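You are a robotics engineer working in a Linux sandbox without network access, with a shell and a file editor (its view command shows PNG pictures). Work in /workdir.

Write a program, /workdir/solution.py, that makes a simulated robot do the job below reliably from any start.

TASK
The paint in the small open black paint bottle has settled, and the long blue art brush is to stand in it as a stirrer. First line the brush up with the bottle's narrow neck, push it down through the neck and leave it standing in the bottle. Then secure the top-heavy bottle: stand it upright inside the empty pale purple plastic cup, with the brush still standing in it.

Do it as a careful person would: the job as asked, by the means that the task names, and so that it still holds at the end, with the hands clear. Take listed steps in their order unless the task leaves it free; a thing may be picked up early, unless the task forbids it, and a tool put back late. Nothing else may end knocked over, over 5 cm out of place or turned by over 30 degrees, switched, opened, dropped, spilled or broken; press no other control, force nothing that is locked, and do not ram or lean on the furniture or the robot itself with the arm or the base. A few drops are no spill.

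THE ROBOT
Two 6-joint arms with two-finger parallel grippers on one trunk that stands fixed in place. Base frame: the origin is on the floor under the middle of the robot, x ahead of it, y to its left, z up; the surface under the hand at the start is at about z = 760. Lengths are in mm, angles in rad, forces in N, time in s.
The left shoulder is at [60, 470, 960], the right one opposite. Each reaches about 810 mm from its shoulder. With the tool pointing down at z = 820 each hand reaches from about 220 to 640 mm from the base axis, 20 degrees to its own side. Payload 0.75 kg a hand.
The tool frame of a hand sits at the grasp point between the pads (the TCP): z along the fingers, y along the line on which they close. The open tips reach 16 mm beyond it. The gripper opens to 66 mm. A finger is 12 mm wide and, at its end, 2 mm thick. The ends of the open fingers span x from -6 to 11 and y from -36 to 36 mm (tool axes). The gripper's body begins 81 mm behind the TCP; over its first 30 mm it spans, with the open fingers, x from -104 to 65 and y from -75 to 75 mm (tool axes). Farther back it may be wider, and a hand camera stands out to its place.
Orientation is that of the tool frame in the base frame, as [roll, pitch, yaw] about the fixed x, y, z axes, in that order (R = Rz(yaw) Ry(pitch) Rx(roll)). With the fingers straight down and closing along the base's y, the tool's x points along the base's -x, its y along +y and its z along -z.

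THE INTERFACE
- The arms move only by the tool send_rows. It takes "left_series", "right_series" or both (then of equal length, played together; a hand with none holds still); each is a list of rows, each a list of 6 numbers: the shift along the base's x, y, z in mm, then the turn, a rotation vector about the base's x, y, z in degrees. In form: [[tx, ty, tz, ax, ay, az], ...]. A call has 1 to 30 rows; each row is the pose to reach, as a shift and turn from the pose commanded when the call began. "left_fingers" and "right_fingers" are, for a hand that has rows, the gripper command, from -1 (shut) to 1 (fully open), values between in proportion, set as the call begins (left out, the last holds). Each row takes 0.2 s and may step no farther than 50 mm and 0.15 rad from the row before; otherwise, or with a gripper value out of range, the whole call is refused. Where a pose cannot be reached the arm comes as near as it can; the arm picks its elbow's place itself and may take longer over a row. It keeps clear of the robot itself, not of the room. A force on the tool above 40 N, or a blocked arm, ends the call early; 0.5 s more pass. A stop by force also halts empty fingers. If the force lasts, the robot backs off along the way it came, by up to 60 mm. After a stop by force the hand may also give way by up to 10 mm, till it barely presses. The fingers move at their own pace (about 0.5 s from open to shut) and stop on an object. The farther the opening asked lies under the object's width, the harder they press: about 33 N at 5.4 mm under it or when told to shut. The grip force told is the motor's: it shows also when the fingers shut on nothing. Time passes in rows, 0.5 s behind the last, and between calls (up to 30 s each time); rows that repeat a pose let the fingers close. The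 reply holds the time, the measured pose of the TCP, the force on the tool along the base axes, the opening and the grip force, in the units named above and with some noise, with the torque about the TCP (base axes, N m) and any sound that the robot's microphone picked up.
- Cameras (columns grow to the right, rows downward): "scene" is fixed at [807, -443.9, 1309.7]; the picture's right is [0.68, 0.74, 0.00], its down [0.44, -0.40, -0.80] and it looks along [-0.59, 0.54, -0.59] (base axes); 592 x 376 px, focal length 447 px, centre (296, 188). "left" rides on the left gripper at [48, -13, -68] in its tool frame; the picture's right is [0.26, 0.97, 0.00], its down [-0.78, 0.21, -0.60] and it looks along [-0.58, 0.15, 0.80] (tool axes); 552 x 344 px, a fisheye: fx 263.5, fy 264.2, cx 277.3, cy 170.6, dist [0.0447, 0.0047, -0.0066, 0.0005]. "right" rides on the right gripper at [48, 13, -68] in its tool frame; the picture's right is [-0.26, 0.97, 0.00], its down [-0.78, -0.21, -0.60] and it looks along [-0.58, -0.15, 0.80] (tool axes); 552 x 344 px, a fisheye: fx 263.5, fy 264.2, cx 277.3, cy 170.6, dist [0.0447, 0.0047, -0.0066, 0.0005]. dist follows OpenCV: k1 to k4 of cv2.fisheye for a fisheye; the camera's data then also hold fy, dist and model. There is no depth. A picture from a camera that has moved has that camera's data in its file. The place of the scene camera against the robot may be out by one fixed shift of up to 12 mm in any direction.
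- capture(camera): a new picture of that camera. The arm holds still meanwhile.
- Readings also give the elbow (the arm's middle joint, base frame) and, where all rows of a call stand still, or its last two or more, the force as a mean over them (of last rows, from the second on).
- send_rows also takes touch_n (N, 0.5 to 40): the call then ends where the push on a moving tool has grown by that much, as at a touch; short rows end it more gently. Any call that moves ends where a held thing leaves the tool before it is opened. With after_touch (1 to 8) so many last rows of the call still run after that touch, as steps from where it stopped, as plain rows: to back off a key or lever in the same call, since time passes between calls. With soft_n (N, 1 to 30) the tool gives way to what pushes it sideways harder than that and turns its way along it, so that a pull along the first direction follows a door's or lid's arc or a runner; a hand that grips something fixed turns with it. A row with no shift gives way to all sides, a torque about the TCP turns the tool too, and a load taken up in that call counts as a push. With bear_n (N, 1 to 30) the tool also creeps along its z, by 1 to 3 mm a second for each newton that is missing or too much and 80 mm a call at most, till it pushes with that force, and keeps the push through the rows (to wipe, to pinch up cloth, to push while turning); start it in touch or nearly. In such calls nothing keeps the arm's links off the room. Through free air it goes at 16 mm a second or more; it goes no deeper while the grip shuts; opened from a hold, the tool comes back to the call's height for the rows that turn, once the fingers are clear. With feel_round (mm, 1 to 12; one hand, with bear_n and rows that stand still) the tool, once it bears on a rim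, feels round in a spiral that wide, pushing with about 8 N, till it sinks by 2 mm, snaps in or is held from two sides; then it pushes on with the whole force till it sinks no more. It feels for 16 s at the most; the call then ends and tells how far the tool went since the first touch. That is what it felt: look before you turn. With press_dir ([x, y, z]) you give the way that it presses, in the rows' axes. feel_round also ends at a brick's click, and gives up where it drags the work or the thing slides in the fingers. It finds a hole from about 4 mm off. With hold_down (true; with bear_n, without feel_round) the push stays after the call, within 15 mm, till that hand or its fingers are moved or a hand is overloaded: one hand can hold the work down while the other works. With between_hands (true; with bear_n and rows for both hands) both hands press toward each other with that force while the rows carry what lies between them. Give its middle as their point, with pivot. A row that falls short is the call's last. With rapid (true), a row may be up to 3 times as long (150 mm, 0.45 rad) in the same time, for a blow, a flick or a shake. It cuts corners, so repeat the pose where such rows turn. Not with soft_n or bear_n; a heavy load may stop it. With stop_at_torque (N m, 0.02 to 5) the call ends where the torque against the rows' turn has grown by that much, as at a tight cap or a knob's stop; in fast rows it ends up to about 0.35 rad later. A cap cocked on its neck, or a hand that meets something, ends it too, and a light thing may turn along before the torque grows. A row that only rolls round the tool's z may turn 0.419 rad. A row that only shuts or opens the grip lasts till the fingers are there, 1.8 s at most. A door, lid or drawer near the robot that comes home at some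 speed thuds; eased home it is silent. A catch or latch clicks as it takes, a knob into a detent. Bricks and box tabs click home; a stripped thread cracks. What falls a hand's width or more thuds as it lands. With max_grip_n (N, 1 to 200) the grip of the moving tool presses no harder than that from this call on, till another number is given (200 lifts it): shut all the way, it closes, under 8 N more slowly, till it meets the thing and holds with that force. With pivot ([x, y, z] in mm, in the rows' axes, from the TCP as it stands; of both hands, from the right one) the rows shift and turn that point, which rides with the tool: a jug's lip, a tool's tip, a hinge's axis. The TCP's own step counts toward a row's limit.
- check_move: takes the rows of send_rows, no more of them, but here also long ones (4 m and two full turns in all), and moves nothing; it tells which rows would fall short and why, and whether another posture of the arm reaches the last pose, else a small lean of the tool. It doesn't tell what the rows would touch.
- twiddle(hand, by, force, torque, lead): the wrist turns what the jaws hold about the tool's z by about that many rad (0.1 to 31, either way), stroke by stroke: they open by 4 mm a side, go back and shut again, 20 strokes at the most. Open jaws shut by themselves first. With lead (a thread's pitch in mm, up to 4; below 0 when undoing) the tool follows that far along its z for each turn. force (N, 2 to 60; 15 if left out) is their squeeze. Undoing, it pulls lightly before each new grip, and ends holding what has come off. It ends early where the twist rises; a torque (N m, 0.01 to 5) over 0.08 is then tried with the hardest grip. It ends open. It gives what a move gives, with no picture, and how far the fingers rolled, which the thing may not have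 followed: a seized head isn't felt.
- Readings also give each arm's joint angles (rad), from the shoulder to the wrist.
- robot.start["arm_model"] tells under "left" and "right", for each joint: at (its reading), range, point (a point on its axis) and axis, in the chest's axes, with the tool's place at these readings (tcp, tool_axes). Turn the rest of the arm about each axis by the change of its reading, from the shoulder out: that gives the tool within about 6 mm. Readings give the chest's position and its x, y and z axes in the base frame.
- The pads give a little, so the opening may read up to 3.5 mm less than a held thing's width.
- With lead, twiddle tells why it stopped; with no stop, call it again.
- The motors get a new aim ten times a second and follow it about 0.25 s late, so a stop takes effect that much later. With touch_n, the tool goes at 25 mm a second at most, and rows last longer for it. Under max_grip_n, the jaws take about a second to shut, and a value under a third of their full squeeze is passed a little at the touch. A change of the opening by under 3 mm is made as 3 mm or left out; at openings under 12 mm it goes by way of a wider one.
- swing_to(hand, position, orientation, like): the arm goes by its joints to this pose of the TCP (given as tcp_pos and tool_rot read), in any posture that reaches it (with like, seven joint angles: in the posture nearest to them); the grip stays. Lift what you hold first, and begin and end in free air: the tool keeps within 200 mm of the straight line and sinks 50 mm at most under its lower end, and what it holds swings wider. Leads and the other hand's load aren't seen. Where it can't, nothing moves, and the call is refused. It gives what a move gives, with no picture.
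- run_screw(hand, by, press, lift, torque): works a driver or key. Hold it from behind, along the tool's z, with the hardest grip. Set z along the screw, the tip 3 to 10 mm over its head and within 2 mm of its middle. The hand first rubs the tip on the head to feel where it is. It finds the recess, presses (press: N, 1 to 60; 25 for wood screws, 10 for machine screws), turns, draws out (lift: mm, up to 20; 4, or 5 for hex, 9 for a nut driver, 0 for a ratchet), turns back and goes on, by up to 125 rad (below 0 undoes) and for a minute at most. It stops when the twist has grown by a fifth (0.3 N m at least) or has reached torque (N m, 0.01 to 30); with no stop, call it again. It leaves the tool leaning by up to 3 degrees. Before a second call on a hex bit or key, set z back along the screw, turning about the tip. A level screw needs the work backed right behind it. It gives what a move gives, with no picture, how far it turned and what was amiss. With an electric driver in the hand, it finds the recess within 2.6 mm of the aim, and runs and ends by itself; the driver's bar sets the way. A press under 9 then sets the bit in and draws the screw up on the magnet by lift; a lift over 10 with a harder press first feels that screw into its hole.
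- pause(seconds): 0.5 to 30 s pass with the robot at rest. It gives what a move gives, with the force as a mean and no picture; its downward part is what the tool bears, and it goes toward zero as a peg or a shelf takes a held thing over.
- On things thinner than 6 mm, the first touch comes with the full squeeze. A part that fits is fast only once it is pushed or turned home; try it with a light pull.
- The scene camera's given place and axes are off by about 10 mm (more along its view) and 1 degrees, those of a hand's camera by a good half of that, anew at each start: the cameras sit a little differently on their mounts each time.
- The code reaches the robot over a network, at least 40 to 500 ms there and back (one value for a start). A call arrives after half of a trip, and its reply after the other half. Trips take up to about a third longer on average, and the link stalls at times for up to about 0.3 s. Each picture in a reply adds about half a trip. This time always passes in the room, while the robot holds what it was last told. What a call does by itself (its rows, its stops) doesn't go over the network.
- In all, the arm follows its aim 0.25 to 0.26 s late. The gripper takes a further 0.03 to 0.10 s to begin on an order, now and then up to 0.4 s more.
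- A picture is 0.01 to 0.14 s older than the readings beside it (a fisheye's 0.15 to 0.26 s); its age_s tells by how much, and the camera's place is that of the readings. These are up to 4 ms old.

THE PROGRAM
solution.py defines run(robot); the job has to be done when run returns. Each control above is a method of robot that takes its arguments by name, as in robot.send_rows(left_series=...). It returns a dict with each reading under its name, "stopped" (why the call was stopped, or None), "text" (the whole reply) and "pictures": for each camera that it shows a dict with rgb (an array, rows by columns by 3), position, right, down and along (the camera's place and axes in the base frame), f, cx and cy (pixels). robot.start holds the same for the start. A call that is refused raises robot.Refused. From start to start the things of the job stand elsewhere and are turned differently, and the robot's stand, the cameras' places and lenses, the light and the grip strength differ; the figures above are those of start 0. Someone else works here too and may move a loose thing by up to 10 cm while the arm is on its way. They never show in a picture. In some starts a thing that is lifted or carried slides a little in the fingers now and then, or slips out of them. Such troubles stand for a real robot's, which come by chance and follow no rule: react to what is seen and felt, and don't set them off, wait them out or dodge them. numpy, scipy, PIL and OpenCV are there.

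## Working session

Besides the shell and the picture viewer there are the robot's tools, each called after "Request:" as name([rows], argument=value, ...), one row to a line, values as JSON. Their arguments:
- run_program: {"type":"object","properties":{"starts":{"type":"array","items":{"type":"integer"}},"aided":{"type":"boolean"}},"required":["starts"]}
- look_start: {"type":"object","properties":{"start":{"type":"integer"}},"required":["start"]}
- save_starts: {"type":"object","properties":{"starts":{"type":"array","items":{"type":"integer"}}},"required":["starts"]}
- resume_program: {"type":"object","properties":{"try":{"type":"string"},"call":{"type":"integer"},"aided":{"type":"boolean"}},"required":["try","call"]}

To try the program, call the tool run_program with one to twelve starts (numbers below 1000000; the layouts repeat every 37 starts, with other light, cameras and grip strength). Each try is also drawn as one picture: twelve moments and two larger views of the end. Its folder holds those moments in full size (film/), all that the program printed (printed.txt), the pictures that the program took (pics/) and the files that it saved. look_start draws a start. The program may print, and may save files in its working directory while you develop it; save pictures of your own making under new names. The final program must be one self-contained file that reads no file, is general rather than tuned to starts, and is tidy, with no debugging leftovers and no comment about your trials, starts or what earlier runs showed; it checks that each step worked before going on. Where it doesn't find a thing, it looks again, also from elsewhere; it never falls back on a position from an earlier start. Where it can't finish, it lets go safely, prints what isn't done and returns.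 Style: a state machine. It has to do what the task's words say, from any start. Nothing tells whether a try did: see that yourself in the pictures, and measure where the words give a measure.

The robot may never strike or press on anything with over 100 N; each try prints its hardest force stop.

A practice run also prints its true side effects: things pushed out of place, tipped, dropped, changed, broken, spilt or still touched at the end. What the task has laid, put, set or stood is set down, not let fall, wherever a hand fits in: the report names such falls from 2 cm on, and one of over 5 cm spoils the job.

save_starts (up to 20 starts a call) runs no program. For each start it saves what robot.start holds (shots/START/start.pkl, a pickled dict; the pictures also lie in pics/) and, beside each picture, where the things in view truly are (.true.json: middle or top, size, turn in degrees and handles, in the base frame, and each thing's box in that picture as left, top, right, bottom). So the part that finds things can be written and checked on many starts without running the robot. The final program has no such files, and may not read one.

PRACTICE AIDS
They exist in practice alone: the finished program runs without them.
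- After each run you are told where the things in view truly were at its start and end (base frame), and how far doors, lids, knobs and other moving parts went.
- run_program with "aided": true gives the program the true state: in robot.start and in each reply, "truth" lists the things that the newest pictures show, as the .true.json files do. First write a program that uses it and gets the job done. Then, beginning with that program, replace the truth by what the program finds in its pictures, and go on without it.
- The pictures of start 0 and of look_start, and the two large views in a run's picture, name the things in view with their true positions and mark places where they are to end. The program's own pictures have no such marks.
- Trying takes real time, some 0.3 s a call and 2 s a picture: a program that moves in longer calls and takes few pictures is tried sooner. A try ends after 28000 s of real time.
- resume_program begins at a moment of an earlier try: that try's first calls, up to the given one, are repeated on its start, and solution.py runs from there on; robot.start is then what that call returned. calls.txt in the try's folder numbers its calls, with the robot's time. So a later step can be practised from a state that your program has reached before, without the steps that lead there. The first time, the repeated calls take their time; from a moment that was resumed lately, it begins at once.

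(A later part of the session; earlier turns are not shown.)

```bash
cd /workdir && cat src/b_view.py src/c_shapes.py src/c_x_search.py
```

```text
# ---------------------------------------------------------------- pictures

WOOD = np.array([165.0, 102.0, 57.0], np.float32)


class View:
    """A picture, balanced on the colour of the table, with its camera.

    `pose` is the best estimate of the camera and `given` is what the readings say.
    `slack` tells how far the latter may be out, in mm and rad about the point `pivot`.
    `drift` takes a held thing from where it is now to where it was when the picture was taken.
    """

    def __init__(self, picture, wood=None):
        rgb = np.asarray(picture['rgb'], np.float32)
        self.height, self.width = rgb.shape[:2]
        u, _, vt = np.linalg.svd(np.column_stack([picture['right'], picture['down'], picture['along']]))
        self.given = Pose(picture['position'], u @ vt)
        self.pose = self.given
        self.pivot = self.given.place
        self.slack = (8.0, 0.015)
        self.drift = Pose()
        self.focal = np.array([picture['f'], picture.get('fy', picture['f'])], float)
        self.centre = np.array([picture['cx'], picture['cy']], float)
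        self.fisheye = np.array(picture['dist'], float) if picture.get('model') == 'fisheye' else None
        soft = cv2.GaussianBlur(rgb, (0, 0), 0.7)
        self.wood = self._table_colour(soft, wood)
        self.colour = soft * (WOOD / self.wood)
        self.maps = self._colour_maps()
        self.tool = self.opening = self.valid = None
        self.mask()

    def mask(self, covered=None):
        """Leave out the picture's border, and the pixels marked as covered."""
        self.valid = np.zeros((self.height, self.width), np.float32)
        self.valid[2:-2, 2:-2] = 1.0
        if self.fisheye is not None:
            rows, columns = np.indices(self.valid.shape)
            self.valid[np.hypot(columns - self.centre[0], rows - self.centre[1]) > 1.09 * self.focal[0]] = 0.0
        if covered is not None:
            self.valid[covered] = 0.0

    def fill_from(self, other):
        """Fill in what is masked from another picture that was taken in the same pose."""
        gaps = other.valid > self.valid
        self.valid[gaps], self.colour[gaps] = 1.0, other.colour[gaps] * other.wood / self.wood
        self.maps = self._colour_maps()

    @staticmethod
    def _table_colour(rgb, earlier):
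        red, green, blue = (rgb[::3, ::3, k] + 1.0 for k in range(3))
        wooden = ((red > 70) & (red < 250) & (red > 2.1 * blue) & (red < 4.5 * blue)
                  & (red > 1.3 * green) & (red < 2.0 * green))
        if wooden.mean() < 0.03:
            return WOOD if earlier is None else earlier
        return np.array([np.median(c[wooden]) for c in (red, green, blue)], np.float32)

    def _colour_maps(self):
        """How well each pixel fits each kind of surface, from 0 to 1."""
        red, green, blue = (np.log((self.colour[..., k] + 4.0) / (WOOD[k] + 4.0)) for k in range(3))
        cool = blue - red
        purple = 0.55 * red + 0.45 * blue - green
        dark = 1.0 - smooth_step(self.colour[..., 0], 44.0, 81.0)
        lit = smooth_step(self.colour[..., 1], 20.0, 34.0)
        pale = smooth_step(cool, 0.22, 0.45) * lit
        deep = smooth_step(cool, 1.1, 1.4)
        maps = {'dark': dark,
                'black': np.maximum(dark, 0.6 * pale * (1.0 - smooth_step(self.colour[..., 0], 75.0, 115.0))),
                'blue': np.maximum(deep, smooth_step(cool, 0.5, 1.2) * smooth_step(purple, 0.02, 0.07)) * lit,
                'tinted': np.maximum(deep, smooth_step(cool, 0.1, 0.4) * smooth_step(purple, 0.03, 0.09)) * lit,
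                'lilac': (smooth_step(purple, 0.03, 0.06) * smooth_step(cool, 0.05, 0.2)
                          * (1.0 - smooth_step(cool, 1.0, 1.2)) * smooth_step(self.colour[..., 1], 12.0, 24.0)),
                'labelled': np.maximum(dark, pale)}
        off_wood = np.maximum(np.abs(cool + 0.16) - 0.16, np.abs(red - green) - 0.05)
        maps['foreign'] = np.maximum(dark, smooth_step(off_wood, 0.12, 0.22))
        return {name: image.astype(np.float32) for name, image in maps.items()}

    def project(self, points):
        local = (np.asarray(points, float) - self.pose.place) @ self.pose.axes
        if self.fisheye is None:
            return local[..., :2] / np.maximum(local[..., 2:], 1e-3) * self.focal + self.centre
        off_axis = np.maximum(np.hypot(local[..., 0], local[..., 1]), 1e-9)
        angle = np.arctan2(off_axis, local[..., 2])
        square, k = np.minimum(angle, 1.6) ** 2, self.fisheye
        radius = angle * (1 + square * (k[0] + square * (k[1] + square * (k[2] + square * k[3]))))
        return local[..., :2] * (radius / off_axis)[..., None] * self.focal + self.centre

    @staticmethod
    def sample(image, pixels):
        shape = pixels.shape[:-1]
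        grid = np.clip(pixels, -9, 9999).astype(np.float32).reshape(-1, 2)
        count = len(grid)
        grid = np.vstack([grid, np.zeros((1024 - count % 1024, 2), np.float32)]).reshape(-1, 1024, 2)
        values = cv2.remap(image, grid, None, cv2.INTER_LINEAR)
        return values.reshape((-1,) + image.shape[2:])[:count].reshape(shape + image.shape[2:])

    def sees(self, points):
        return self.sample(self.valid, self.project(points)) > 0.99

    def edges(self, points, normals, kind, reach):
        """Seek the rim of a surface of this kind (if None, of a finger) near points of its expected outline.

        Gives how far outward the rim lies (pixels), how clear it is (0 to 1), and the
        pixels per mm at each point.
        """
        pixels = self.project(points)
        tangents = np.cross(normals, unit(points - self.pose.place))
        along = unit(self.project(points + 0.2 * tangents) - pixels)
        across = along[:, ::-1] * [1.0, -1.0]
        gain = np.sum((self.project(points + 0.2 * normals) - pixels) * across, 1) / 0.2
        across *= np.sign(gain)[:, None]
        steps = np.arange(-2 * reach - 6, 2 * reach + 7) / 2.0
        grid = (pixels[:, None, None] + steps[None, :, None, None] * across[:, None, None]
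                + np.array([-1.2, 0.0, 1.2])[None, None, :, None] * along[:, None, None])
        colour = self.sample(self.colour, grid).mean(2)
        count = len(steps) - 10

        def window(values, lag):
            return values[:, 5 + lag:5 + lag + count]

        change = window(colour, 2) - window(colour, -2)
        size = norm(change)
        if kind:
            inside = self.sample(self.maps[kind], grid).mean(2)
            common = 0.55 if kind == 'labelled' else 0.8
            gate = np.maximum(window(inside, -2), window(inside, -4)) - common * window(inside, 5)
        else:
            gate = smooth_step(change[..., 0], 0.0, 6.0) * (1.0 - smooth_step(window(colour, -4)[..., 0], 90, 140))
        places = steps[5:-5]
        peak = np.zeros(size.shape, bool)
        peak[:, 1:-1] = (size[:, 1:-1] >= size[:, :-2]) & (size[:, 1:-1] > size[:, 2:])
        strength = np.sqrt(size * 30.0) * np.clip(gate, 0.0, 1.0) * peak * (size > 7.0)
        best = np.clip(np.argmax(strength * np.exp(-0.4 * (places / reach) ** 2), 1), 1, count - 2)
        rows = np.arange(len(best))
        before, at, after = (size[rows, best + k] for k in (-1, 0, 1))
        offset = places[best] + 0.25 * np.clip((after - before) / np.maximum(2 * at - before - after, 1e-6), -1, 1)
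        seen = self.sample(self.valid, pixels + offset[:, None] * across) > 0.99
        return offset, smooth_step(strength[rows, best], 4.0, 20.0) * seen, np.abs(gain)


# ---------------------------------------------------------------- round things and their outlines

class Shape:
    """A solid of revolution, given as (height, radius) pairs, and how it looks.

    `kind` names the colour map of its rim; `bands` are (low, high, colour map, weight) zones.
    """

    def __init__(self, name, profile, kind, bands):
        self.name, self.kind, self.bands = name, kind, bands
        self.heights, self.radii = np.array(profile, float).T
        self.low, self.high, self.widest = self.heights[0], self.heights[-1], self.radii.max()

    def radius(self, height):
        return np.interp(height, self.heights, self.radii, left=-9.0, right=-9.0)


BOTTLE = Shape('bottle', [(0, 15.5), (2, 17.2), (69, 17.2), (73, 16.3), (76, 14.3), (79, 11.3), (82, 8.5), (96, 8.5)],
               'labelled', [(64, 94, 'black', 1.0), (14, 58, 'labelled', 1.0), (2, 10, 'black', 0.5)])
CUP = Shape('cup', [(0, 22.3), (2, 23.5), (70, 29.4), (71, 30.6), (73, 30.6)],
            'lilac', [(38, 71, 'lilac', 1.0), (8, 34, 'lilac', 1.0)])
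BRUSH = Shape('brush', [(58, 3.1), (74, 4.0), (88, 4.55), (108, 4.15), (175, 2.85), (225, 1.45)],
              'blue', [(64, 135, 'blue', 1.0), (140, 215, 'blue', 1.0)])
CUP_FLOOR = 4.0
BRUSH_LYING = 4.7


class Thing:
    """A shape at a place.  The origin is the middle of the foot, or the tip of the bristles."""

    def __init__(self, shape, origin, axis, standing=True):
        self.shape, self.standing = shape, standing
        self.origin, self.axis = np.array(origin, float), unit(axis)
        self.support = self.taper = 0.0

    def at(self, height):
        return self.origin + np.multiply.outer(height, self.axis)

    @property
    def middle(self):
        return self.at((self.shape.low + self.shape.high) / 2)

    def moved(self, pose, standing=None):
        return Thing(self.shape, pose.apply(self.origin), pose.axes @ self.axis,
                     self.standing if standing is None else standing)

    def copy(self, standing=None):
        return self.moved(Pose(), standing)

    def reversed(self):
        return Thing(self.shape, 2 * self.middle - self.origin, -self.axis, self.standing)

    def on_table(self):
        if self.shape is BRUSH:
            return Thing(BRUSH, flat(self.origin) + (TABLE + BRUSH_LYING) * UP, flat(self.axis))
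        return Thing(self.shape, flat(self.origin) + TABLE * UP, UP)

    def depth(self, points):
        """How far the points lie inside the thing (below 0: outside)."""
        height = (points - self.origin) @ self.axis
        return self.shape.radius(height) - norm(points - self.at(height))

    def hides(self, points, eye):
        """Whether the thing stands between each point and the eye."""
        rays = points - eye
        reach = (self.shape.high - self.shape.low) / 2 + self.shape.widest
        ranges = norm(self.middle - eye) + np.arange(-reach, reach, 3.0)
        inside = self.depth(eye + unit(rays)[:, None] * ranges[:, None]) > -1.0
        return (inside & (ranges < norm(rays)[:, None])).any(1)

    def outline(self, eye, gap):
        """Points about `gap` apart on the outline as seen from the eye, and their outward normals."""
        heights = np.r_[self.shape.low, self.shape.heights, self.shape.high]
        radii = np.r_[0.0, self.shape.radii, 0.0]
        rise = (eye - self.origin) @ self.axis
        toward = eye - self.at(rise)
        distance = max(norm(toward), 1e-3)
        toward = unit(toward)
        aside = np.cross(self.axis, toward)
        faces = unit(np.column_stack([np.diff(heights), -np.diff(radii)]))
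        cosine = (radii[:-1] + faces[:, 1] * (heights[:-1] - rise) / np.maximum(faces[:, 0], 1e-9)) / distance
        limb = np.arccos(np.clip(cosine, -1.0, 1.0))
        marks = []
        for k, face in enumerate(faces):
            step_h, step_r = heights[k + 1] - heights[k], radii[k + 1] - radii[k]
            if abs(cosine[k]) < 1.0:
                count = int(round(np.hypot(step_h, step_r) / gap))
                marks += [(heights[k] + step_h * t, radii[k] + step_r * t, limb[k], *face)
                          for t in (np.arange(count) + 0.5) / max(count, 1)]
            if k + 1 < len(faces):
                count = int(round(abs(limb[k + 1] - limb[k]) * radii[k + 1] / gap))
                for t in (np.arange(count) + 0.5) / max(count, 1):
                    angle = limb[k] + (limb[k + 1] - limb[k]) * t
                    normal = unit([rise - heights[k + 1], radii[k + 1] - distance * np.cos(angle)])
                    marks.append((heights[k + 1], radii[k + 1], angle,
                                  *normal * np.sign(normal @ (face + faces[k + 1]))))
        if not marks:
            return np.zeros((0, 3)), np.zeros((0, 3))
        height, radius, angle, outward, upward = np.vstack([marks, np.array(marks) * [1, 1, -1, 1, 1]]).T
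        spokes = np.cos(angle)[:, None] * toward + np.sin(angle)[:, None] * aside
        points = self.at(height) + radius[:, None] * spokes
        normals = outward[:, None] * spokes + (upward * (np.abs(upward) > 0.1))[:, None] * self.axis
        ray = unit(points - eye)[:, None] * np.arange(-100.0, 101.0, 2.5)[:, None]
        outer = self.depth((points + 0.3 * normals)[:, None] + ray).max(1) < 0.0
        return points[outer], normals[outer]


# ---------------------------------------------------------------- finding things in pictures

WHOLE = (-np.inf, np.inf)


def likeness(view, shape, origins, axes, extent=WHOLE):
    """How much the picture looks like the shape at each of many places, from 0 to 1.

    Only heights of the shape within `extent` are looked at.
    """
    axes = np.broadcast_to(axes, origins.shape)
    sight = origins + axes * (shape.low + shape.high) / 2 - view.pose.place
    aside = unit(np.cross(axes, sight))[:, None]
    front = np.cross(axes[:, None], aside)
    margin = (3.0 + 2.5 * norm(sight) / view.focal[0])[:, None, None]
    score = np.ones(len(origins))
    for low, high, kind, weight in shape.bands:
        heights = np.linspace(max(low, extent[0]), min(high, extent[1]), 9)
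        if heights[-1] - heights[0] < 0.25 * (high - low):
            continue
        spine = origins[:, None] + heights[:, None] * axes[:, None]
        radius = shape.radius(heights)[None, :, None]
        angles = (0.0,) if shape is BRUSH else (-0.7, 0.0, 0.7)
        inner = [view.project(spine + radius * (aside * np.sin(angle) + front * np.cos(angle))) for angle in angles]
        seen, fits = (view.sample(image, np.hstack(inner)) for image in (view.valid, view.maps[kind]))
        band = np.sum(fits * seen, 1) / np.maximum(seen.sum(1), 0.6 * seen.shape[1])
        for side, rim in ((-1.0, inner[0]), (1.0, inner[-1])):
            beside = view.project(spine + aside * (radius + margin) * side)
            contrast = smooth_step(norm(view.sample(view.colour, beside) - view.sample(view.colour, rim)), 20.0, 60.0)
            seen, alike = view.sample(view.valid, beside), view.sample(view.maps[kind], beside) * (1.0 - 0.7 * contrast)
            band *= 1.0 - 0.75 * np.mean(alike * seen + 0.4 * (1.0 - seen), 1)
        score *= 1.0 - weight * (1.0 - band)
    return np.sqrt(score)


def best_places(shape, origins, axes, scores, apart, standing):
    """The best few of the places scored, each that far apart from the better ones."""
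    axes = np.broadcast_to(axes, origins.shape)
    middles = origins + axes * (shape.low + shape.high) / 2
    found, scores = [], scores.copy()
    while len(found) < 4 and scores.max() > 0.2:
        k = np.argmax(scores)
        found.append(Thing(shape, origins[k], axes[k], standing))
        scores[norm(middles - middles[k]) < apart] = 0.0
    return found


def search_table(view, shape):
    """Likely places of a shape that rests on the table within the arms' reach."""
    step = 3.0 if shape is BRUSH else 5.0
    x, y = np.meshgrid(np.arange(200.0, 700.0, step), np.arange(-450.0, 450.0, step))
    places = np.column_stack([x.ravel(), y.ravel(), np.full(x.size, TABLE)])
    if shape is BRUSH:
        places += BRUSH_LYING * UP
        hint = view.sample(view.maps['blue'] * view.valid, view.project(places))
        places = places[np.argsort(-hint)[:min(600, np.sum(hint > 0.35))]]
        axes = np.tile(heading(np.radians(np.arange(0.0, 180.0, 2.0))), (len(places), 1))
        origins = np.repeat(places, 90, 0) - axes * (shape.low + shape.high) / 2
    else:
        low, high, kind, _ = shape.bands[0]
        hint = view.sample(view.maps[kind] * view.valid, view.project(places + UP * (low + high) / 2))
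        origins, axes = places[hint > 0.3], UP
    if not len(origins):
        return []
    return best_places(shape, origins, axes, likeness(view, shape, origins, axes), 0.45 * (shape.high - shape.low), True)


def search_near(view, guess, spread, tilt, extent=WHOLE):
    """The likeliest places within `spread` mm and `tilt` rad of a guess."""
    middle = guess.middle
    sight = unit(middle - view.pose.place)
    aside = unit(np.cross(guess.axis, sight))
    slender = guess.shape is BRUSH
    steps = np.arange(-spread, spread + 0.1, 1.5 if slender else 3.0)
    depths = [0.0] if slender else norm(middle - view.pose.place) * np.array([-0.1, 0.0, 0.1])
    shifts = np.array(list(itertools.product(steps, [0.0] if slender else steps, depths)))
    shifts = shifts @ [aside, np.cross(sight, aside), sight]
    tilts = np.linspace(-tilt, tilt, 2 * round(tilt / (0.02 if slender else 0.11)) + 1)
    axes = np.tile([turn(sight * angle) @ guess.axis for angle in tilts], (len(shifts), 1))
    shifts = np.repeat(shifts, len(tilts), 0)
    origins = middle + shifts - axes * norm(middle - guess.origin)
    scores = likeness(view, guess.shape, origins, axes, extent) * (1.0 - 0.1 * (norm(shifts) / spread) ** 2)
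    return best_places(guess.shape, origins, axes, scores, 15.0, guess.standing)


def handle_along(view, brush, heights):
    """At heights on a brush's line: whether the picture shows the handle (1), something else (-1) or
    nothing to tell by (0); and how wide the handle is there."""
    spine = brush.at(heights)
    sight = spine - view.pose.place
    half = 6.0 + 2.5 * norm(sight) / view.focal[0]
    aside = unit(np.cross(brush.axis, sight)) * half[:, None]
    pixels = view.project(spine[:, None] + aside[:, None] * np.linspace(-1.0, 1.0, 17)[:, None])
    tinted = view.sample(view.maps['tinted'], pixels)
    shown, ground = tinted[:, 7:10].max(1), tinted[:, [0, -1]].min(1)
    dark = view.sample(view.maps['dark'], pixels[:, 8])
    trust = view.sample(view.valid, pixels[:, 8]) * (1.0 - dark * (1.0 - shown)) * (1.0 - ground)
    return trust * (2.0 * shown - 1.0), view.sample(view.maps['blue'], pixels).mean(1) * half


def slide_along(view, brush, reach, extent=WHOLE):
    """Shift the brush along its line to where the picture shows the handle.

    Gives how clearly the handle is thicker at the bristles' end (below 0: at the other end).
    """
    shifts = np.arange(-reach, reach + 0.1, 0.5)
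    heights = np.arange(BRUSH.low - reach, BRUSH.high + reach + 0.1, 0.5)
    shown, width = handle_along(view, brush, heights)
    shown[(heights < extent[0]) | (heights > extent[1])] = 0.0
    length = len(heights) - len(shifts) + 1
    best = np.argmax(np.convolve(shown, np.ones(length), 'valid') - 0.1 * np.abs(shifts))
    brush.origin = brush.at(shifts[best])
    handle = slice(best, best + length)
    weight = np.maximum(shown[handle], 1e-6)
    along = heights[handle] - np.average(heights[handle], weights=weight)
    return -np.mean(weight * along * width[handle]) / 25.0


def sighting(view, thing, extent=WHOLE, may_turn=False, screens=()):
    """Fit a thing that was roughly found to one picture.  Gives it in the camera's frame, with its `support`."""
    pose, given = view.pose, view.given
    view.given, thing, taper = pose, thing.copy(), 0.0
    if thing.shape is BRUSH:
        taper = slide_along(view, thing, 90.0 if may_turn else 45.0, extent)
        if may_turn and taper < 0.0:
            thing, taper = thing.reversed(), -taper
    fit([view], [thing], screens=screens)
    seen = thing.moved(view.pose.inverse())
    seen.support = thing.support * likeness(view, thing.shape, thing.origin[None], thing.axis, extent)[0]
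    seen.taper = taper
    view.pose, view.given = pose, given
    return seen


# ---------------------------------------------------------------- fitting things and cameras to pictures

def robust_solution(rows, targets, weights, prior_rows, prior_targets, scale):
    """Least squares that pays less and less heed to rows that miss by more than `scale`."""
    solution = np.zeros(rows.shape[1])
    for spread in (3.0, 2.0, 1.0, 1.0):
        heed = weights / (1.0 + ((rows @ solution - targets) / (scale * spread)) ** 2)
        normal = rows.T @ (rows * heed[:, None]) + prior_rows.T @ prior_rows
        solution = np.linalg.solve(normal + 1e-6 * np.eye(len(normal)),
                                   rows.T @ (heed * targets) + prior_rows.T @ prior_targets)
    return solution


def end_marks(view, brush):
    """Marks that draw each end of the handle to where the picture clearly shows it."""
    steps, marks = np.arange(-45.0, 45.1, 0.5), []
    for end, way in ((BRUSH.low, -1.0), (BRUSH.high, 1.0)):
        shown = handle_along(view, brush, end + way * steps)[0]
        k = np.clip(np.argmax(np.cumsum(shown) - 0.2 * np.abs(steps)), 20, len(steps) - 21)
        clear = min(shown[k - 20:k - 2].mean(), -shown[k + 3:k + 15].mean())
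        point = brush.at(end)
        sight = brush.at(end + way * steps[k]) - view.pose.place
        normal = way * unit(np.cross(sight, np.cross(brush.axis, sight)))
        gain = 0.3 * view.focal[0] / norm(sight)
        marks.append((point, normal, way * steps[k] * (brush.axis @ normal) * gain, 40.0 * smooth_step(clear, 0.4, 0.8), gain))
    return [np.array(column) for column in zip(*marks)]


def outline_marks(view, thing, screens, reach):
    """Points of a thing's outline, their normals, and the offset, weight and scale of the edges near them."""
    eye = view.pose.place
    points, normals = thing.outline(eye, max(1.5, 3.0 * norm(thing.middle - eye) / view.focal[0]))
    shown = view.sees(points)
    for other in screens:
        if other.shape is not thing.shape:
            shown &= ~other.hides(points, eye)
    points, normals = points[shown], normals[shown]
    edges = view.edges(points, normals, thing.shape.kind, reach) if len(points) else (np.zeros(0),) * 3
    marks = points, normals, *edges
    if thing.shape is BRUSH:
        marks = [np.concatenate(pair) for pair in zip(marks, end_marks(view, thing))]
    return marks, max(len(points), 0.6 * len(shown), 10)


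def sighting_marks(view, thing, seen):
    """Marks that draw both ends of a thing onto the lines of sight on which they were seen."""
    ends = np.array([thing.shape.low, thing.shape.high] * 2, float)
    points, aims = thing.at(ends), view.pose.apply(seen.at(ends))
    sight = aims - view.pose.place
    normals = unit(np.cross(view.pose.axes @ seen.axis, sight))
    normals[2:] = np.cross(unit(sight[2:]), normals[2:])
    gain = view.focal[0] / norm(sight)
    return points, normals, np.sum((aims - points) * normals, 1) * gain, np.array([2.0, 2.0, 0.5, 0.5]), gain


def fit(views, things, sightings=None, screens=()):
    """Move the things and the cameras until the outlines match the pictures.

    `sightings` maps (view number, thing number) to the thing as found in that picture alone;
    without it every thing must already lie within a few pixels of its place in every picture.
    Each thing's `support` becomes the least share of its outline that lies on a clear edge.
    """
    first = [thing.copy() for thing in things]
    pairs = list(sightings or itertools.product(range(len(views)), range(len(things))))
    size = 6 * (len(views) + len(things)) + len(pairs)
    bloom, counts = np.zeros(len(pairs)), np.ones(len(pairs))
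    for reach in (0, 0, 0, 4, 3, 2, 2) if sightings else (6, 4, 3, 2, 2):
        rows, targets, weights, owners = [], [], [], []
        for number, (v, t) in enumerate(pairs):
            view = views[v]
            thing = things[t] if things[t].standing else things[t].moved(view.drift)
            if reach:
                marks, counts[number] = outline_marks(view, thing, [*things, *screens], reach)
            else:
                marks = sighting_marks(view, thing, sightings[v, t])
            points, normals, offset, weight, gain = marks
            block = np.zeros((len(points), size))
            column = 6 * (len(views) + t)
            block[:, 6 * v:6 * v + 6] = -np.hstack([normals, np.cross(points - view.pose.place, normals)])
            block[:, column:column + 6] = np.hstack([normals, np.cross(points - thing.middle, normals)])
            block *= gain[:, None]
            block[:, size - len(pairs) + number] = reach > 0
            rows.append(block)
            targets.append(offset - bloom[number])
            weights.append(weight)
            owners.append(np.full(len(points), number))
        rows, targets, weights, owners = np.vstack(rows), *map(np.concatenate, (targets, weights, owners))
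        step = robust_solution(rows, targets, weights, *fit_priors(views, things, first, bloom),
                               max(0.7, reach / 4.0) if reach else 10.0)
        for v, view in enumerate(views):
            view.pose = view.pose.turned(step[6 * v + 3:6 * v + 6], view.pose.place).shifted(step[6 * v:6 * v + 3])
        for t, thing in enumerate(things):
            change = step[6 * (len(views) + t):][:6]
            moved = thing.moved(Pose().turned(change[3:], thing.middle).shifted(change[:3]))
            thing.origin, thing.axis = moved.origin, moved.axis
        bloom += step[size - len(pairs):]
    agrees = (np.abs(rows @ step - targets) < 1.2) & (weights > 0.25)
    for t, thing in enumerate(things):
        thing.support = min((np.sum(agrees[owners == number]) / counts[number]
                             for number, pair in enumerate(pairs) if pair[1] == t), default=0.0)


def fit_priors(views, things, first, bloom):
    """Rows that hold the cameras near their readings and the things near where they began."""
    size = 6 * (len(views) + len(things)) + len(bloom)
    rows, targets = np.zeros((size, size)), np.zeros(size)
    eye = np.eye(3)
    for v, view in enumerate(views):
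        shift, twist = slice(6 * v, 6 * v + 3), slice(6 * v + 3, 6 * v + 6)
        error = view.pose @ view.given.inverse()
        pivot = error.apply(view.pivot)
        rows[shift, shift] = eye / view.slack[0]
        rows[shift, twist] = np.cross(pivot - view.pose.place, eye) / view.slack[0]
        targets[shift] = (view.pivot - pivot) / view.slack[0]
        rows[twist, twist] = eye / view.slack[1]
        targets[twist] = -turn_vector(error.axes) / view.slack[1]
    for t, (thing, start) in enumerate(zip(things, first), len(views)):
        shift, twist = slice(6 * t, 6 * t + 3), slice(6 * t + 3, 6 * t + 6)
        place_slack, axis_slack = np.full(3, 60.0), np.full(3, 0.2)
        if thing.standing:
            start, place_slack[2] = start.on_table(), 0.1
            axis_slack = np.array([0.3, 0.3, 0.002]) if thing.shape is BRUSH else np.full(3, 0.001)
        rows[shift, shift] = eye / place_slack
        targets[shift] = (start.middle - thing.middle) / place_slack
        rows[twist, twist] = np.cross(thing.axis, eye) / axis_slack[:, None] + 5.0 * np.outer(thing.axis, thing.axis)
        targets[twist] = (start.axis - thing.axis) / axis_slack
    index = np.arange(size - len(bloom), size)
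    rows[index, index], targets[index] = 1.0 / 0.2, -bloom / 0.2
    return rows, targets
```

```bash
cd /workdir && cat src/d_fingers.py src/e_kinematics.py src/f_room.py src/h_eyes.py
```

```text
# ---------------------------------------------------------------- the fingers in the hand's own picture

PAD_X, TIP_Z = 3.0, 16.0


def finger_outline(opening, eye):
    """Points on the rims of both fingers near their tips (tool frame), and their outward normals."""
    points, normals = [], []
    for side in (1.0, -1.0):
        outer, near, far, outer_end, far_end = (
            np.array([x, side * (opening / 2 + y), z]) for x, y, z in
            ((8.65, 0.95, 16), (8.0, 0, 16), (-1.5, 0, 16), (15.5, 17.55, -20), (-15.85, 3.83, -25)))
        for a, b, shares, outward in ((outer, outer_end, np.linspace(0.06, 1, 16), (1, side / 2, 1)),
                                      (near, far, np.linspace(0.15, 0.85, 5), (0, -side, 1)),
                                      (far, far_end, np.linspace(0.06, 1, 16), (-1, -side, 0))):
            line = a + shares[:, None] * (b - a)
            normal = unit(np.cross(b - a, line - eye))
            points.append(line)
            normals.append(normal * np.sign(normal @ outward)[:, None])
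    return np.vstack(points), np.vstack(normals)


def finger_cover(view, tool, opening):
    """The part of a hand's picture that its own fingers cover."""
    corners = np.array([(8, 0, 16), (-1.5, 0, 16), (9, 1, 16), (-29, 7, -62), (19, 25, -35), (25, 26, -44),
                        (24, 4, -44), (22, 34, -62), (-15, 30, -66), (22, 6, -66)], float)
    shares = np.linspace(0.0, 1.0, 5)[:, None]
    solid = np.vstack([a + shares * (b - a) for a, b in itertools.combinations(corners, 2)])
    covered = np.zeros(view.valid.shape, np.uint8)
    for side in (1.0, -1.0):
        pixels = view.project(tool.apply((solid + [0.0, opening / 2, 0.0]) * [1.0, side, 1.0]))
        cv2.fillConvexPoly(covered, cv2.convexHull(np.round(pixels).astype(np.int32)), 1)
    return cv2.dilate(covered, np.ones((5, 5), np.uint8)) > 0


def fit_mount(views, nominal):
    """Where a hand's camera sits in the tool frame, from pictures that show its open fingers.

    Gives that pose and the share of the fingers' outline that agrees with it.
    """
    shifts = np.array(list(itertools.product(np.arange(-16.0, 16.1, 2.0), repeat=3)))
    score = -0.002 * norm(shifts)
    for view in views:
        view.pose = nominal
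        points, normals = finger_outline(view.opening, nominal.place)
        light = np.log(view.colour[..., 0] + 10.0)
        outside, inside = (view.sample(light, view.project(points + k * normals - shifts[:, None])) for k in (1.5, -1.5))
        score = score + np.clip(outside - inside, -0.7, 0.7).mean(1) / len(views)
    mount = nominal.shifted(shifts[np.argmax(score)])
    slack = np.repeat([5.0, 0.007], 3)
    for reach in (6, 4, 3, 2, 2):
        rows, targets, weights = [], [], []
        for view in views:
            view.pose = mount
            points, normals = finger_outline(view.opening, mount.place)
            offset, clearness, gain = view.edges(points, normals, None, reach)
            rows.append(-np.hstack([normals, np.cross(points - mount.place, normals)]) * gain[:, None])
            targets.append(offset)
            weights.append(4.0 * clearness)
        rows, targets, weights = np.vstack(rows), np.concatenate(targets), np.concatenate(weights)
        drift = np.r_[mount.place - nominal.place, turn_vector(mount.axes @ nominal.axes.T)]
        step = robust_solution(rows, targets, weights, np.diag(1.0 / slack), -drift / slack, max(0.7, reach / 4.0))
        mount = mount.turned(step[3:], mount.place).shifted(step[:3])
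    return mount, np.mean((np.abs(rows @ step - targets) < 1.0) & (weights > 1.0))


# ---------------------------------------------------------------- the arms as a model

UPPER_ARM, FOREARM, HAND_LENGTH, CRANK = 305.9, 300.0, 199.7, 0.1974
LOWEST = np.array([-3.054, -1.815, 0.035, -3.054, -1.833, -3.054]) + 0.015
HIGHEST = np.array([3.054, 1.222, 3.107, 3.054, 2.199, 3.054]) - 0.015
WIDE_OPEN, NECK_OPENING, BRUSH_OPENING = 66.0, 50.0, 32.0


def shoulder(hand):
    return np.array([60.0, -470.0 * SIDE[hand], 960.0])


def about(axis, angles):
    """Turn matrices about a base axis (0 to 2) for an array of angles."""
    i, j = (axis + 1) % 3, (axis + 2) % 3
    matrices = np.zeros(np.shape(angles) + (3, 3))
    matrices[..., axis, axis] = 1.0
    matrices[..., i, i] = matrices[..., j, j] = np.cos(angles)
    matrices[..., j, i] = np.sin(angles)
    matrices[..., i, j] = -np.sin(angles)
    return matrices


def arm_frames(hand, joints):
    """The place and axes of the tool, the wrist and the elbow for an array of postures."""
    waist, lift, bend, roll, pitch, spin = np.moveaxis(np.asarray(joints, float), -1, 0)
    base = about(2, SIDE[hand] * waist)
    elbow = shoulder(hand) + UPPER_ARM * (base @ about(1, lift + CRANK))[..., 2]
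    forearm = base @ about(1, lift + bend)
    wrist = elbow + FOREARM * forearm[..., 2]
    axes = forearm @ about(2, SIDE[hand] * roll) @ about(1, pitch) @ about(2, SIDE[hand] * spin)
    return wrist + HAND_LENGTH * axes[..., 2], axes, wrist, elbow


def tool_pose(hand, joints):
    return Pose(*arm_frames(hand, joints)[:2])


def postures(hand, poses):
    """Joint angles for each pose, with the wrist bent either way: (2, poses, 6).  NaN where out of reach."""
    axes = np.array([pose.axes for pose in poses])
    reach = np.array([pose.place for pose in poses]) - HAND_LENGTH * axes[..., 2] - shoulder(hand)
    cosine = (norm(reach) ** 2 - UPPER_ARM ** 2 - FOREARM ** 2) / (2 * UPPER_ARM * FOREARM)
    bend = np.arccos(np.clip(cosine, -1.0, 1.0))
    lift = (np.arctan2(norm(reach[:, :2]), reach[:, 2])
            - np.arctan2(FOREARM * np.sin(bend), UPPER_ARM + FOREARM * np.cos(bend)))
    rest = np.swapaxes(about(2, bearing(reach)) @ about(1, lift + bend), 1, 2) @ axes
    joints = np.array([np.column_stack([
        SIDE[hand] * bearing(reach), lift - CRANK, bend + CRANK,
        SIDE[hand] * np.arctan2(way * rest[:, 1, 2], way * rest[:, 0, 2]),
        way * np.arccos(np.clip(rest[:, 2, 2], -1.0, 1.0)),
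        SIDE[hand] * np.arctan2(way * rest[:, 2, 1], -way * rest[:, 2, 0])]) for way in (1.0, -1.0)])
    joints[((joints < LOWEST) | (joints > HIGHEST)).any(-1) | (cosine > 0.97)] = np.nan
    return joints


def aimed(azimuth, pitch, camera_up=False):
    """Tool axes with the fingers pointing `pitch` below the horizon and closing sideways."""
    axes = about(2, azimuth) @ about(1, np.pi / 2 + pitch)
    return axes * [-1.0, -1.0, 1.0] if camera_up else axes


def backed_off(pose, distance):
    return pose.shifted(-distance * pose.axes[:, 2])


def between(start, end, share):
    twist = turn_vector(end.axes @ start.axes.T)
    return start.turned(twist * share, start.place).shifted((end.place - start.place) * share)


def line(start, end, step, turn_step=0.08):
    """Poses on the straight way from one pose to another, without the first."""
    twist = norm(turn_vector(end.axes @ start.axes.T))
    count = int(np.ceil(max(norm(end.place - start.place) / step, twist / turn_step, 1.0)))
    return [between(start, end, share) for share in np.arange(1, count + 1) / count]


FINGER_BALLS = np.array([(3, 3, 9, 7), (2, 8, -10, 13), (0, 14, -35, 21), (-3, 16, -60, 24)], float)
HAND_BALLS = np.array([(0, -52, -96, 27), (0, 0, -100, 32), (0, 52, -96, 27), (-45, 0, -112, 35), (-76, 0, -108, 34),
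                       (47, 0, -78, 24), (35, 0, -105, 28), (0, 0, -148, 36)], float)


def arm_balls(hand, joints, opening, load=()):
    """Balls (x, y, z, radius) that cover an arm in each posture: first its fingers, last its load."""
    place, axes, wrist, elbow = arm_frames(hand, joints)
    fingers = FINGER_BALLS + [0.0, opening / 2, 0.0, 0.0]

    def carried(balls):
        centres = place[..., None, :] + balls[:, :3] @ np.swapaxes(axes, -1, -2)
        return np.concatenate([centres, np.broadcast_to(balls[:, 3:], centres.shape[:-1] + (1,))], -1)

    def link(start, end, shares):
        centres = start[..., None, :] + np.array(shares)[:, None] * (end - start)[..., None, :]
        return np.concatenate([centres, np.full(centres.shape[:-1] + (1,), 36.0)], -1)

    return np.concatenate([carried(np.vstack([fingers, fingers * [1, -1, 1, 1], HAND_BALLS])),
                           link(wrist, elbow, (0.0, 0.17, 0.35, 0.55, 0.75, 1.0)),
                           link(elbow, shoulder(hand), (0.25, 0.5)), carried(thing_balls(load))], -2)


def thing_balls(things):
    """Balls that cover the things given."""
    chains = {BOTTLE: [(15, 20), (40, 19), (62, 20), (87, 11)], CUP: [(22, 30), (52, 37)],
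              BRUSH: [(height, 6) for height in range(5, 230, 18)]}
    return np.array([(*thing.at(height), radius) for thing in things if thing
                     for height, radius in chains[thing.shape]]).reshape(-1, 4)


def ball_gaps(balls, others):
    """How far each of the balls is from the nearest of the others."""
    if not len(others):
        return np.full(balls.shape[:-1], 999.0)
    squares = (np.sum(balls[..., :3] ** 2, -1)[..., None] - 2 * balls[..., :3] @ others[:, :3].T
               + np.sum(others[:, :3] ** 2, -1))
    return (np.sqrt(np.maximum(squares, 0.0)) - others[:, 3]).min(-1) - balls[..., 3]


# ---------------------------------------------------------------- where the arms may go

STAND_FRONT, STAND_TOP = 205.0, 838.0
CELL, FIRST_CELL, CELLS = 10.0, np.array([270.0, -560.0, TABLE + 4.0]), (53, 113, 22)
PATCH, FIRST_PATCH, PATCHES = 5.0, np.array([240.0, -800.0, TABLE]), (180, 320, 1)


def level_patches(views):
    """A map of the table that is 1 where the pictures all show the same, as they do of something flat."""
    points = FIRST_PATCH + PATCH * np.moveaxis(np.indices(PATCHES), 0, -1)[:, :, 0]
    least, most, count, near = np.full(points.shape, -9.0), 9.0, 0, np.ones((5, 5))
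    for view in views:
        seen = view.sees(points)[..., None]
        shade = np.log(view.sample(cv2.blur(view.colour, (3, 3)), view.project(points)) + 15.0)
        least = np.maximum(least, np.where(seen, cv2.erode(shade, near), -9.0))
        most = np.minimum(most, np.where(seen, cv2.dilate(shade, near), 9.0))
        count += seen[..., 0]
    return (((least - most).max(-1) < 0.35) & (count >= 3)).astype(np.float32)


class Room:
    """The clutter on the table: whatever the pictures do not show to be air over bare wood or over something flat."""

    def __init__(self, views, things):
        cells = FIRST_CELL + CELL * np.moveaxis(np.indices(CELLS), 0, -1)
        covered, clear, votes = np.zeros(CELLS, bool), np.zeros(CELLS, bool), np.zeros(CELLS)
        level = level_patches(views)
        for view in views:
            busy = cv2.dilate((cv2.blur(view.maps['foreign'], (7, 7)) > 0.4).astype(np.float32), np.ones((7, 7)))
            seen, hit = view.sees(cells), view.sample(busy, view.project(cells)) > 0.5
            covered |= seen & hit
            clear |= seen & ~hit
            eye = view.pose.place
            behind = eye + (cells - eye) * (eye[2] - TABLE) / (eye[2] - cells[..., 2:])
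            votes += seen * (2.0 * view.sample(level, (behind - FIRST_PATCH)[..., 1::-1] / PATCH) - 1.0)
        front = np.argmax(clear[..., 0].mean(1) > 0.45) + 2
        solid = np.logical_and.accumulate(covered & ~clear, 2)
        solid[:front] = False
        solid[..., 15:] = False
        solid[ball_gaps(np.insert(cells[..., 0, :], 3, 0.0, -1), thing_balls(things)) < 30.0] = False
        self.bare = CELL * distance_transform_edt(~solid[..., 0] & (np.arange(CELLS[0]) >= front)[:, None])
        heights = (solid * (votes < 1.5) * np.arange(CELLS[2])).max(2) * binary_opening(solid[..., 1], np.ones((2, 2)))
        heights = np.maximum.reduce([heights, solid[..., 1], maximum_filter(heights * (heights > 5), 3)])
        solid = (np.arange(CELLS[2]) <= heights[..., None]) & (heights > 0)[..., None]
        solid[-1, :, 0] = True
        self.distance = CELL * distance_transform_edt(~solid)

    def clutter_gaps(self, points):
        index = (points - FIRST_CELL) / CELL
        inside = np.clip(index, 0, np.array(CELLS) - 1)
        gaps = map_coordinates(self.distance, inside.reshape(-1, 3).T, order=1).reshape(points.shape[:-1])
        return np.hypot(gaps, CELL * norm(index - inside)) - 5.0

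    def bare_around(self, points):
        """How far the bare table reaches around points on it."""
        return map_coordinates(self.bare, ((points - FIRST_CELL)[:, :2] / CELL).T, order=1)

    def clearance(self, balls, obstacles, at_work=False):
        """The least gap of an arm's balls in each posture.  Fingers at work may come down to the table."""
        centres, radii = balls[..., :3], balls[..., 3]
        table = centres[..., 2] - radii - TABLE
        if at_work:
            table[..., :2 * len(FINGER_BALLS)] = np.inf
        stand = np.maximum(centres[..., 0] - STAND_FRONT, centres[..., 2] - STAND_TOP) - radii
        return np.minimum.reduce([table, stand, self.clutter_gaps(centres) - radii,
                                  ball_gaps(balls, obstacles)]).min(-1)


# ---------------------------------------------------------------- looking

class Eyes:
    """Takes pictures and finds things in them."""

    def __init__(self, robot, arms):
        self.robot, self.arms, self.wood = robot, arms, {}
        pictures = robot.start['pictures']
        for hand, arm in arms.items():
            arm.nominal_mount = arm.mount = arm.tool.inverse() @ View(pictures[hand]).given

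    def look(self, camera):
        picture = self.robot.capture(camera=camera)['pictures'][camera]
        view = View(picture, self.wood.get(camera))
        self.wood[camera] = view.wood
        if camera in self.arms:
            arm = self.arms[camera]
            view.tool, view.opening = view.given @ arm.nominal_mount.inverse(), arm.opening
            self.place_camera(view, arm)
        return view

    @staticmethod
    def place_camera(view, arm):
        view.given = view.pose = view.tool @ arm.mount
        view.pivot, view.slack = view.tool.place, (10.0, 0.06)
        view.mask(finger_cover(view, view.tool, view.opening))

    def look_past_fingers(self, arm):
        """A hand's picture with its fingers wide open, and one that shows what they hide."""
        arm.set_fingers(0.0)
        shut = self.look(arm.hand)
        arm.set_fingers(WIDE_OPEN)
        return self.look(arm.hand), shut

    def calibrate(self, arm, pairs):
        """Find a hand's camera in the tool frame from the open fingers in pairs of pictures."""
        for wide, _ in pairs:
            wide.mask()
        arm.mount, agreement = fit_mount([wide for wide, _ in pairs], arm.nominal_mount)
        if agreement < 0.5:
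            raise Setback(f'the {arm.hand} camera does not show its fingers clearly')
        arm.blank = copy.copy(pairs[0][0])
        arm.blank.tool = Pose()
        for view in (arm.blank, *itertools.chain(*pairs)):
            self.place_camera(view, arm)


def agreed_place(views, shape):
    """The place of a shape on the table on which most pictures agree, and its sighting in each; or None."""
    finds = [(number, sighting(view, rough, may_turn=True))
             for number, view in enumerate(views) for rough in search_table(view, shape)]
    finds = [(number, seen, seen.moved(views[number].pose))
             for number, seen in sorted(finds, key=lambda find: find[1].support) if seen.support > 0.25]
    best, best_score = None, 0.55
    for _, _, thing in finds:
        group = {number: (seen, placed) for number, seen, placed in finds
                 if norm(placed.middle - thing.middle) < 60.0 and abs(placed.axis @ thing.axis) > 0.95}
        score = sum(seen.support ** 2 for seen, _ in group.values()) ** 0.5
        if score >= best_score:
            best, best_score = (thing, group), score
    if best is None:
        return None
    thing, group = best
    if sum(seen.support * seen.taper * (placed.axis @ thing.axis) for seen, placed in group.values()) < 0.0:
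        thing = thing.reversed()
    return thing.on_table(), {number: seen if placed.axis @ thing.axis > 0.0 else seen.reversed()
                              for number, (seen, placed) in group.items()}


def find_on_table(views, shapes):
    """Those of the shapes that the pictures show on the table, each mapped to its thing."""
    things, sightings = [], {}
    for found in filter(None, (agreed_place(views, shape) for shape in shapes)):
        sightings.update({(number, len(things)): seen for number, seen in found[1].items()})
        things.append(found[0])
    if things:
        fit(views, things, sightings)
    return {thing.shape: thing for thing in things}


def spot(view, guess, spread, tilt, extent=WHOLE, screens=()):
    """A thing's sighting in one picture near where it is expected, or None."""
    heights = np.arange(max(extent[0], -60.0), min(extent[1], 300.0), 2.0)
    heights = heights[view.sees(guess.at(heights))]
    if np.sum(guess.shape.radius(heights) > 0.0) < 10:
        return None
    extent = heights[0], heights[-1]
    finds = [sighting(view, rough, extent, screens=screens)
             for rough in (guess, *search_near(view, guess, spread, tilt, extent))]
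    best = max(finds, key=lambda seen: seen.support / (spread ** 2 + norm(view.pose.apply(seen.middle) - guess.middle) ** 2))
    return best if best.support > 0.15 else None


def measure(views, base, other=None, extent=WHOLE, spread=45.0):
    """Fit a thing that stands on the table, and another that is in it or over it, to close pictures.

    The other is sought by its heights within `extent`.  The pictures' cameras are moved into
    one frame with both things.  Gives the things found.
    """
    things, sightings = [base.copy(True)] + ([other.copy(False)] if other else []), {}
    for number, view in enumerate(views):
        for index, thing in enumerate(things):
            if index:
                screen = sightings[number, 0].moved(view.pose)
                seen = spot(view, thing.moved(view.drift.shifted(screen.middle - base.middle)), 45.0, 0.3, extent, [screen])
            else:
                seen = spot(view, thing, spread, 0.12)
            if seen is None:
                raise Setback(f'the {thing.shape.name} is not where it was expected')
            sightings[number, index] = seen
    fit(views, things, sightings)
    for thing in things:
        if thing.support < 0.33:
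            raise Setback(f'the pictures do not agree on the {thing.shape.name}')
    return things


class Approach:
    """A hand's way to its grip on a thing that stands on the table, steered by the hand's own camera.

    `error` is how the hand lies off its readings: a shift, and a turn about the TCP.  `grip` and
    `aim` are the tool pose to reach and the thing, both in the frame of those readings.
    """

    def __init__(self, eyes, arm, thing, grip_of):
        self.eyes, self.arm, self.thing, self.grip_of = eyes, arm, thing, grip_of
        self.error = self.grip = self.aim = None

    def look(self, leeway):
        """Find the thing anew, within `leeway` mm of where it was."""
        view = self.eyes.look(self.arm.hand)
        if self.error:
            view.pivot, view.slack = view.tool.place + self.error.place, (2.5, 0.012)
            view.given = view.pose = Pose(view.pivot, self.error.axes @ view.tool.axes) @ self.arm.mount
        found, = measure([view], self.thing, spread=15.0 if self.error else 45.0)
        shift = flat(found.middle - self.thing.middle)
        if norm(shift - 0.4 * (shift @ found.axis) * found.axis) > leeway:
            raise Setback(f'the {found.shape.name} has moved')
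        truly, wanted = view.pose @ self.arm.mount.inverse(), self.grip_of(found)
        self.thing, self.error = found, Pose(truly.place - view.tool.place, truly.axes @ view.tool.axes.T)
        self.grip = Pose(wanted.place - self.error.place, self.error.axes.T @ wanted.axes)
        self.aim = found.moved(self.grip @ wanted.inverse())
```

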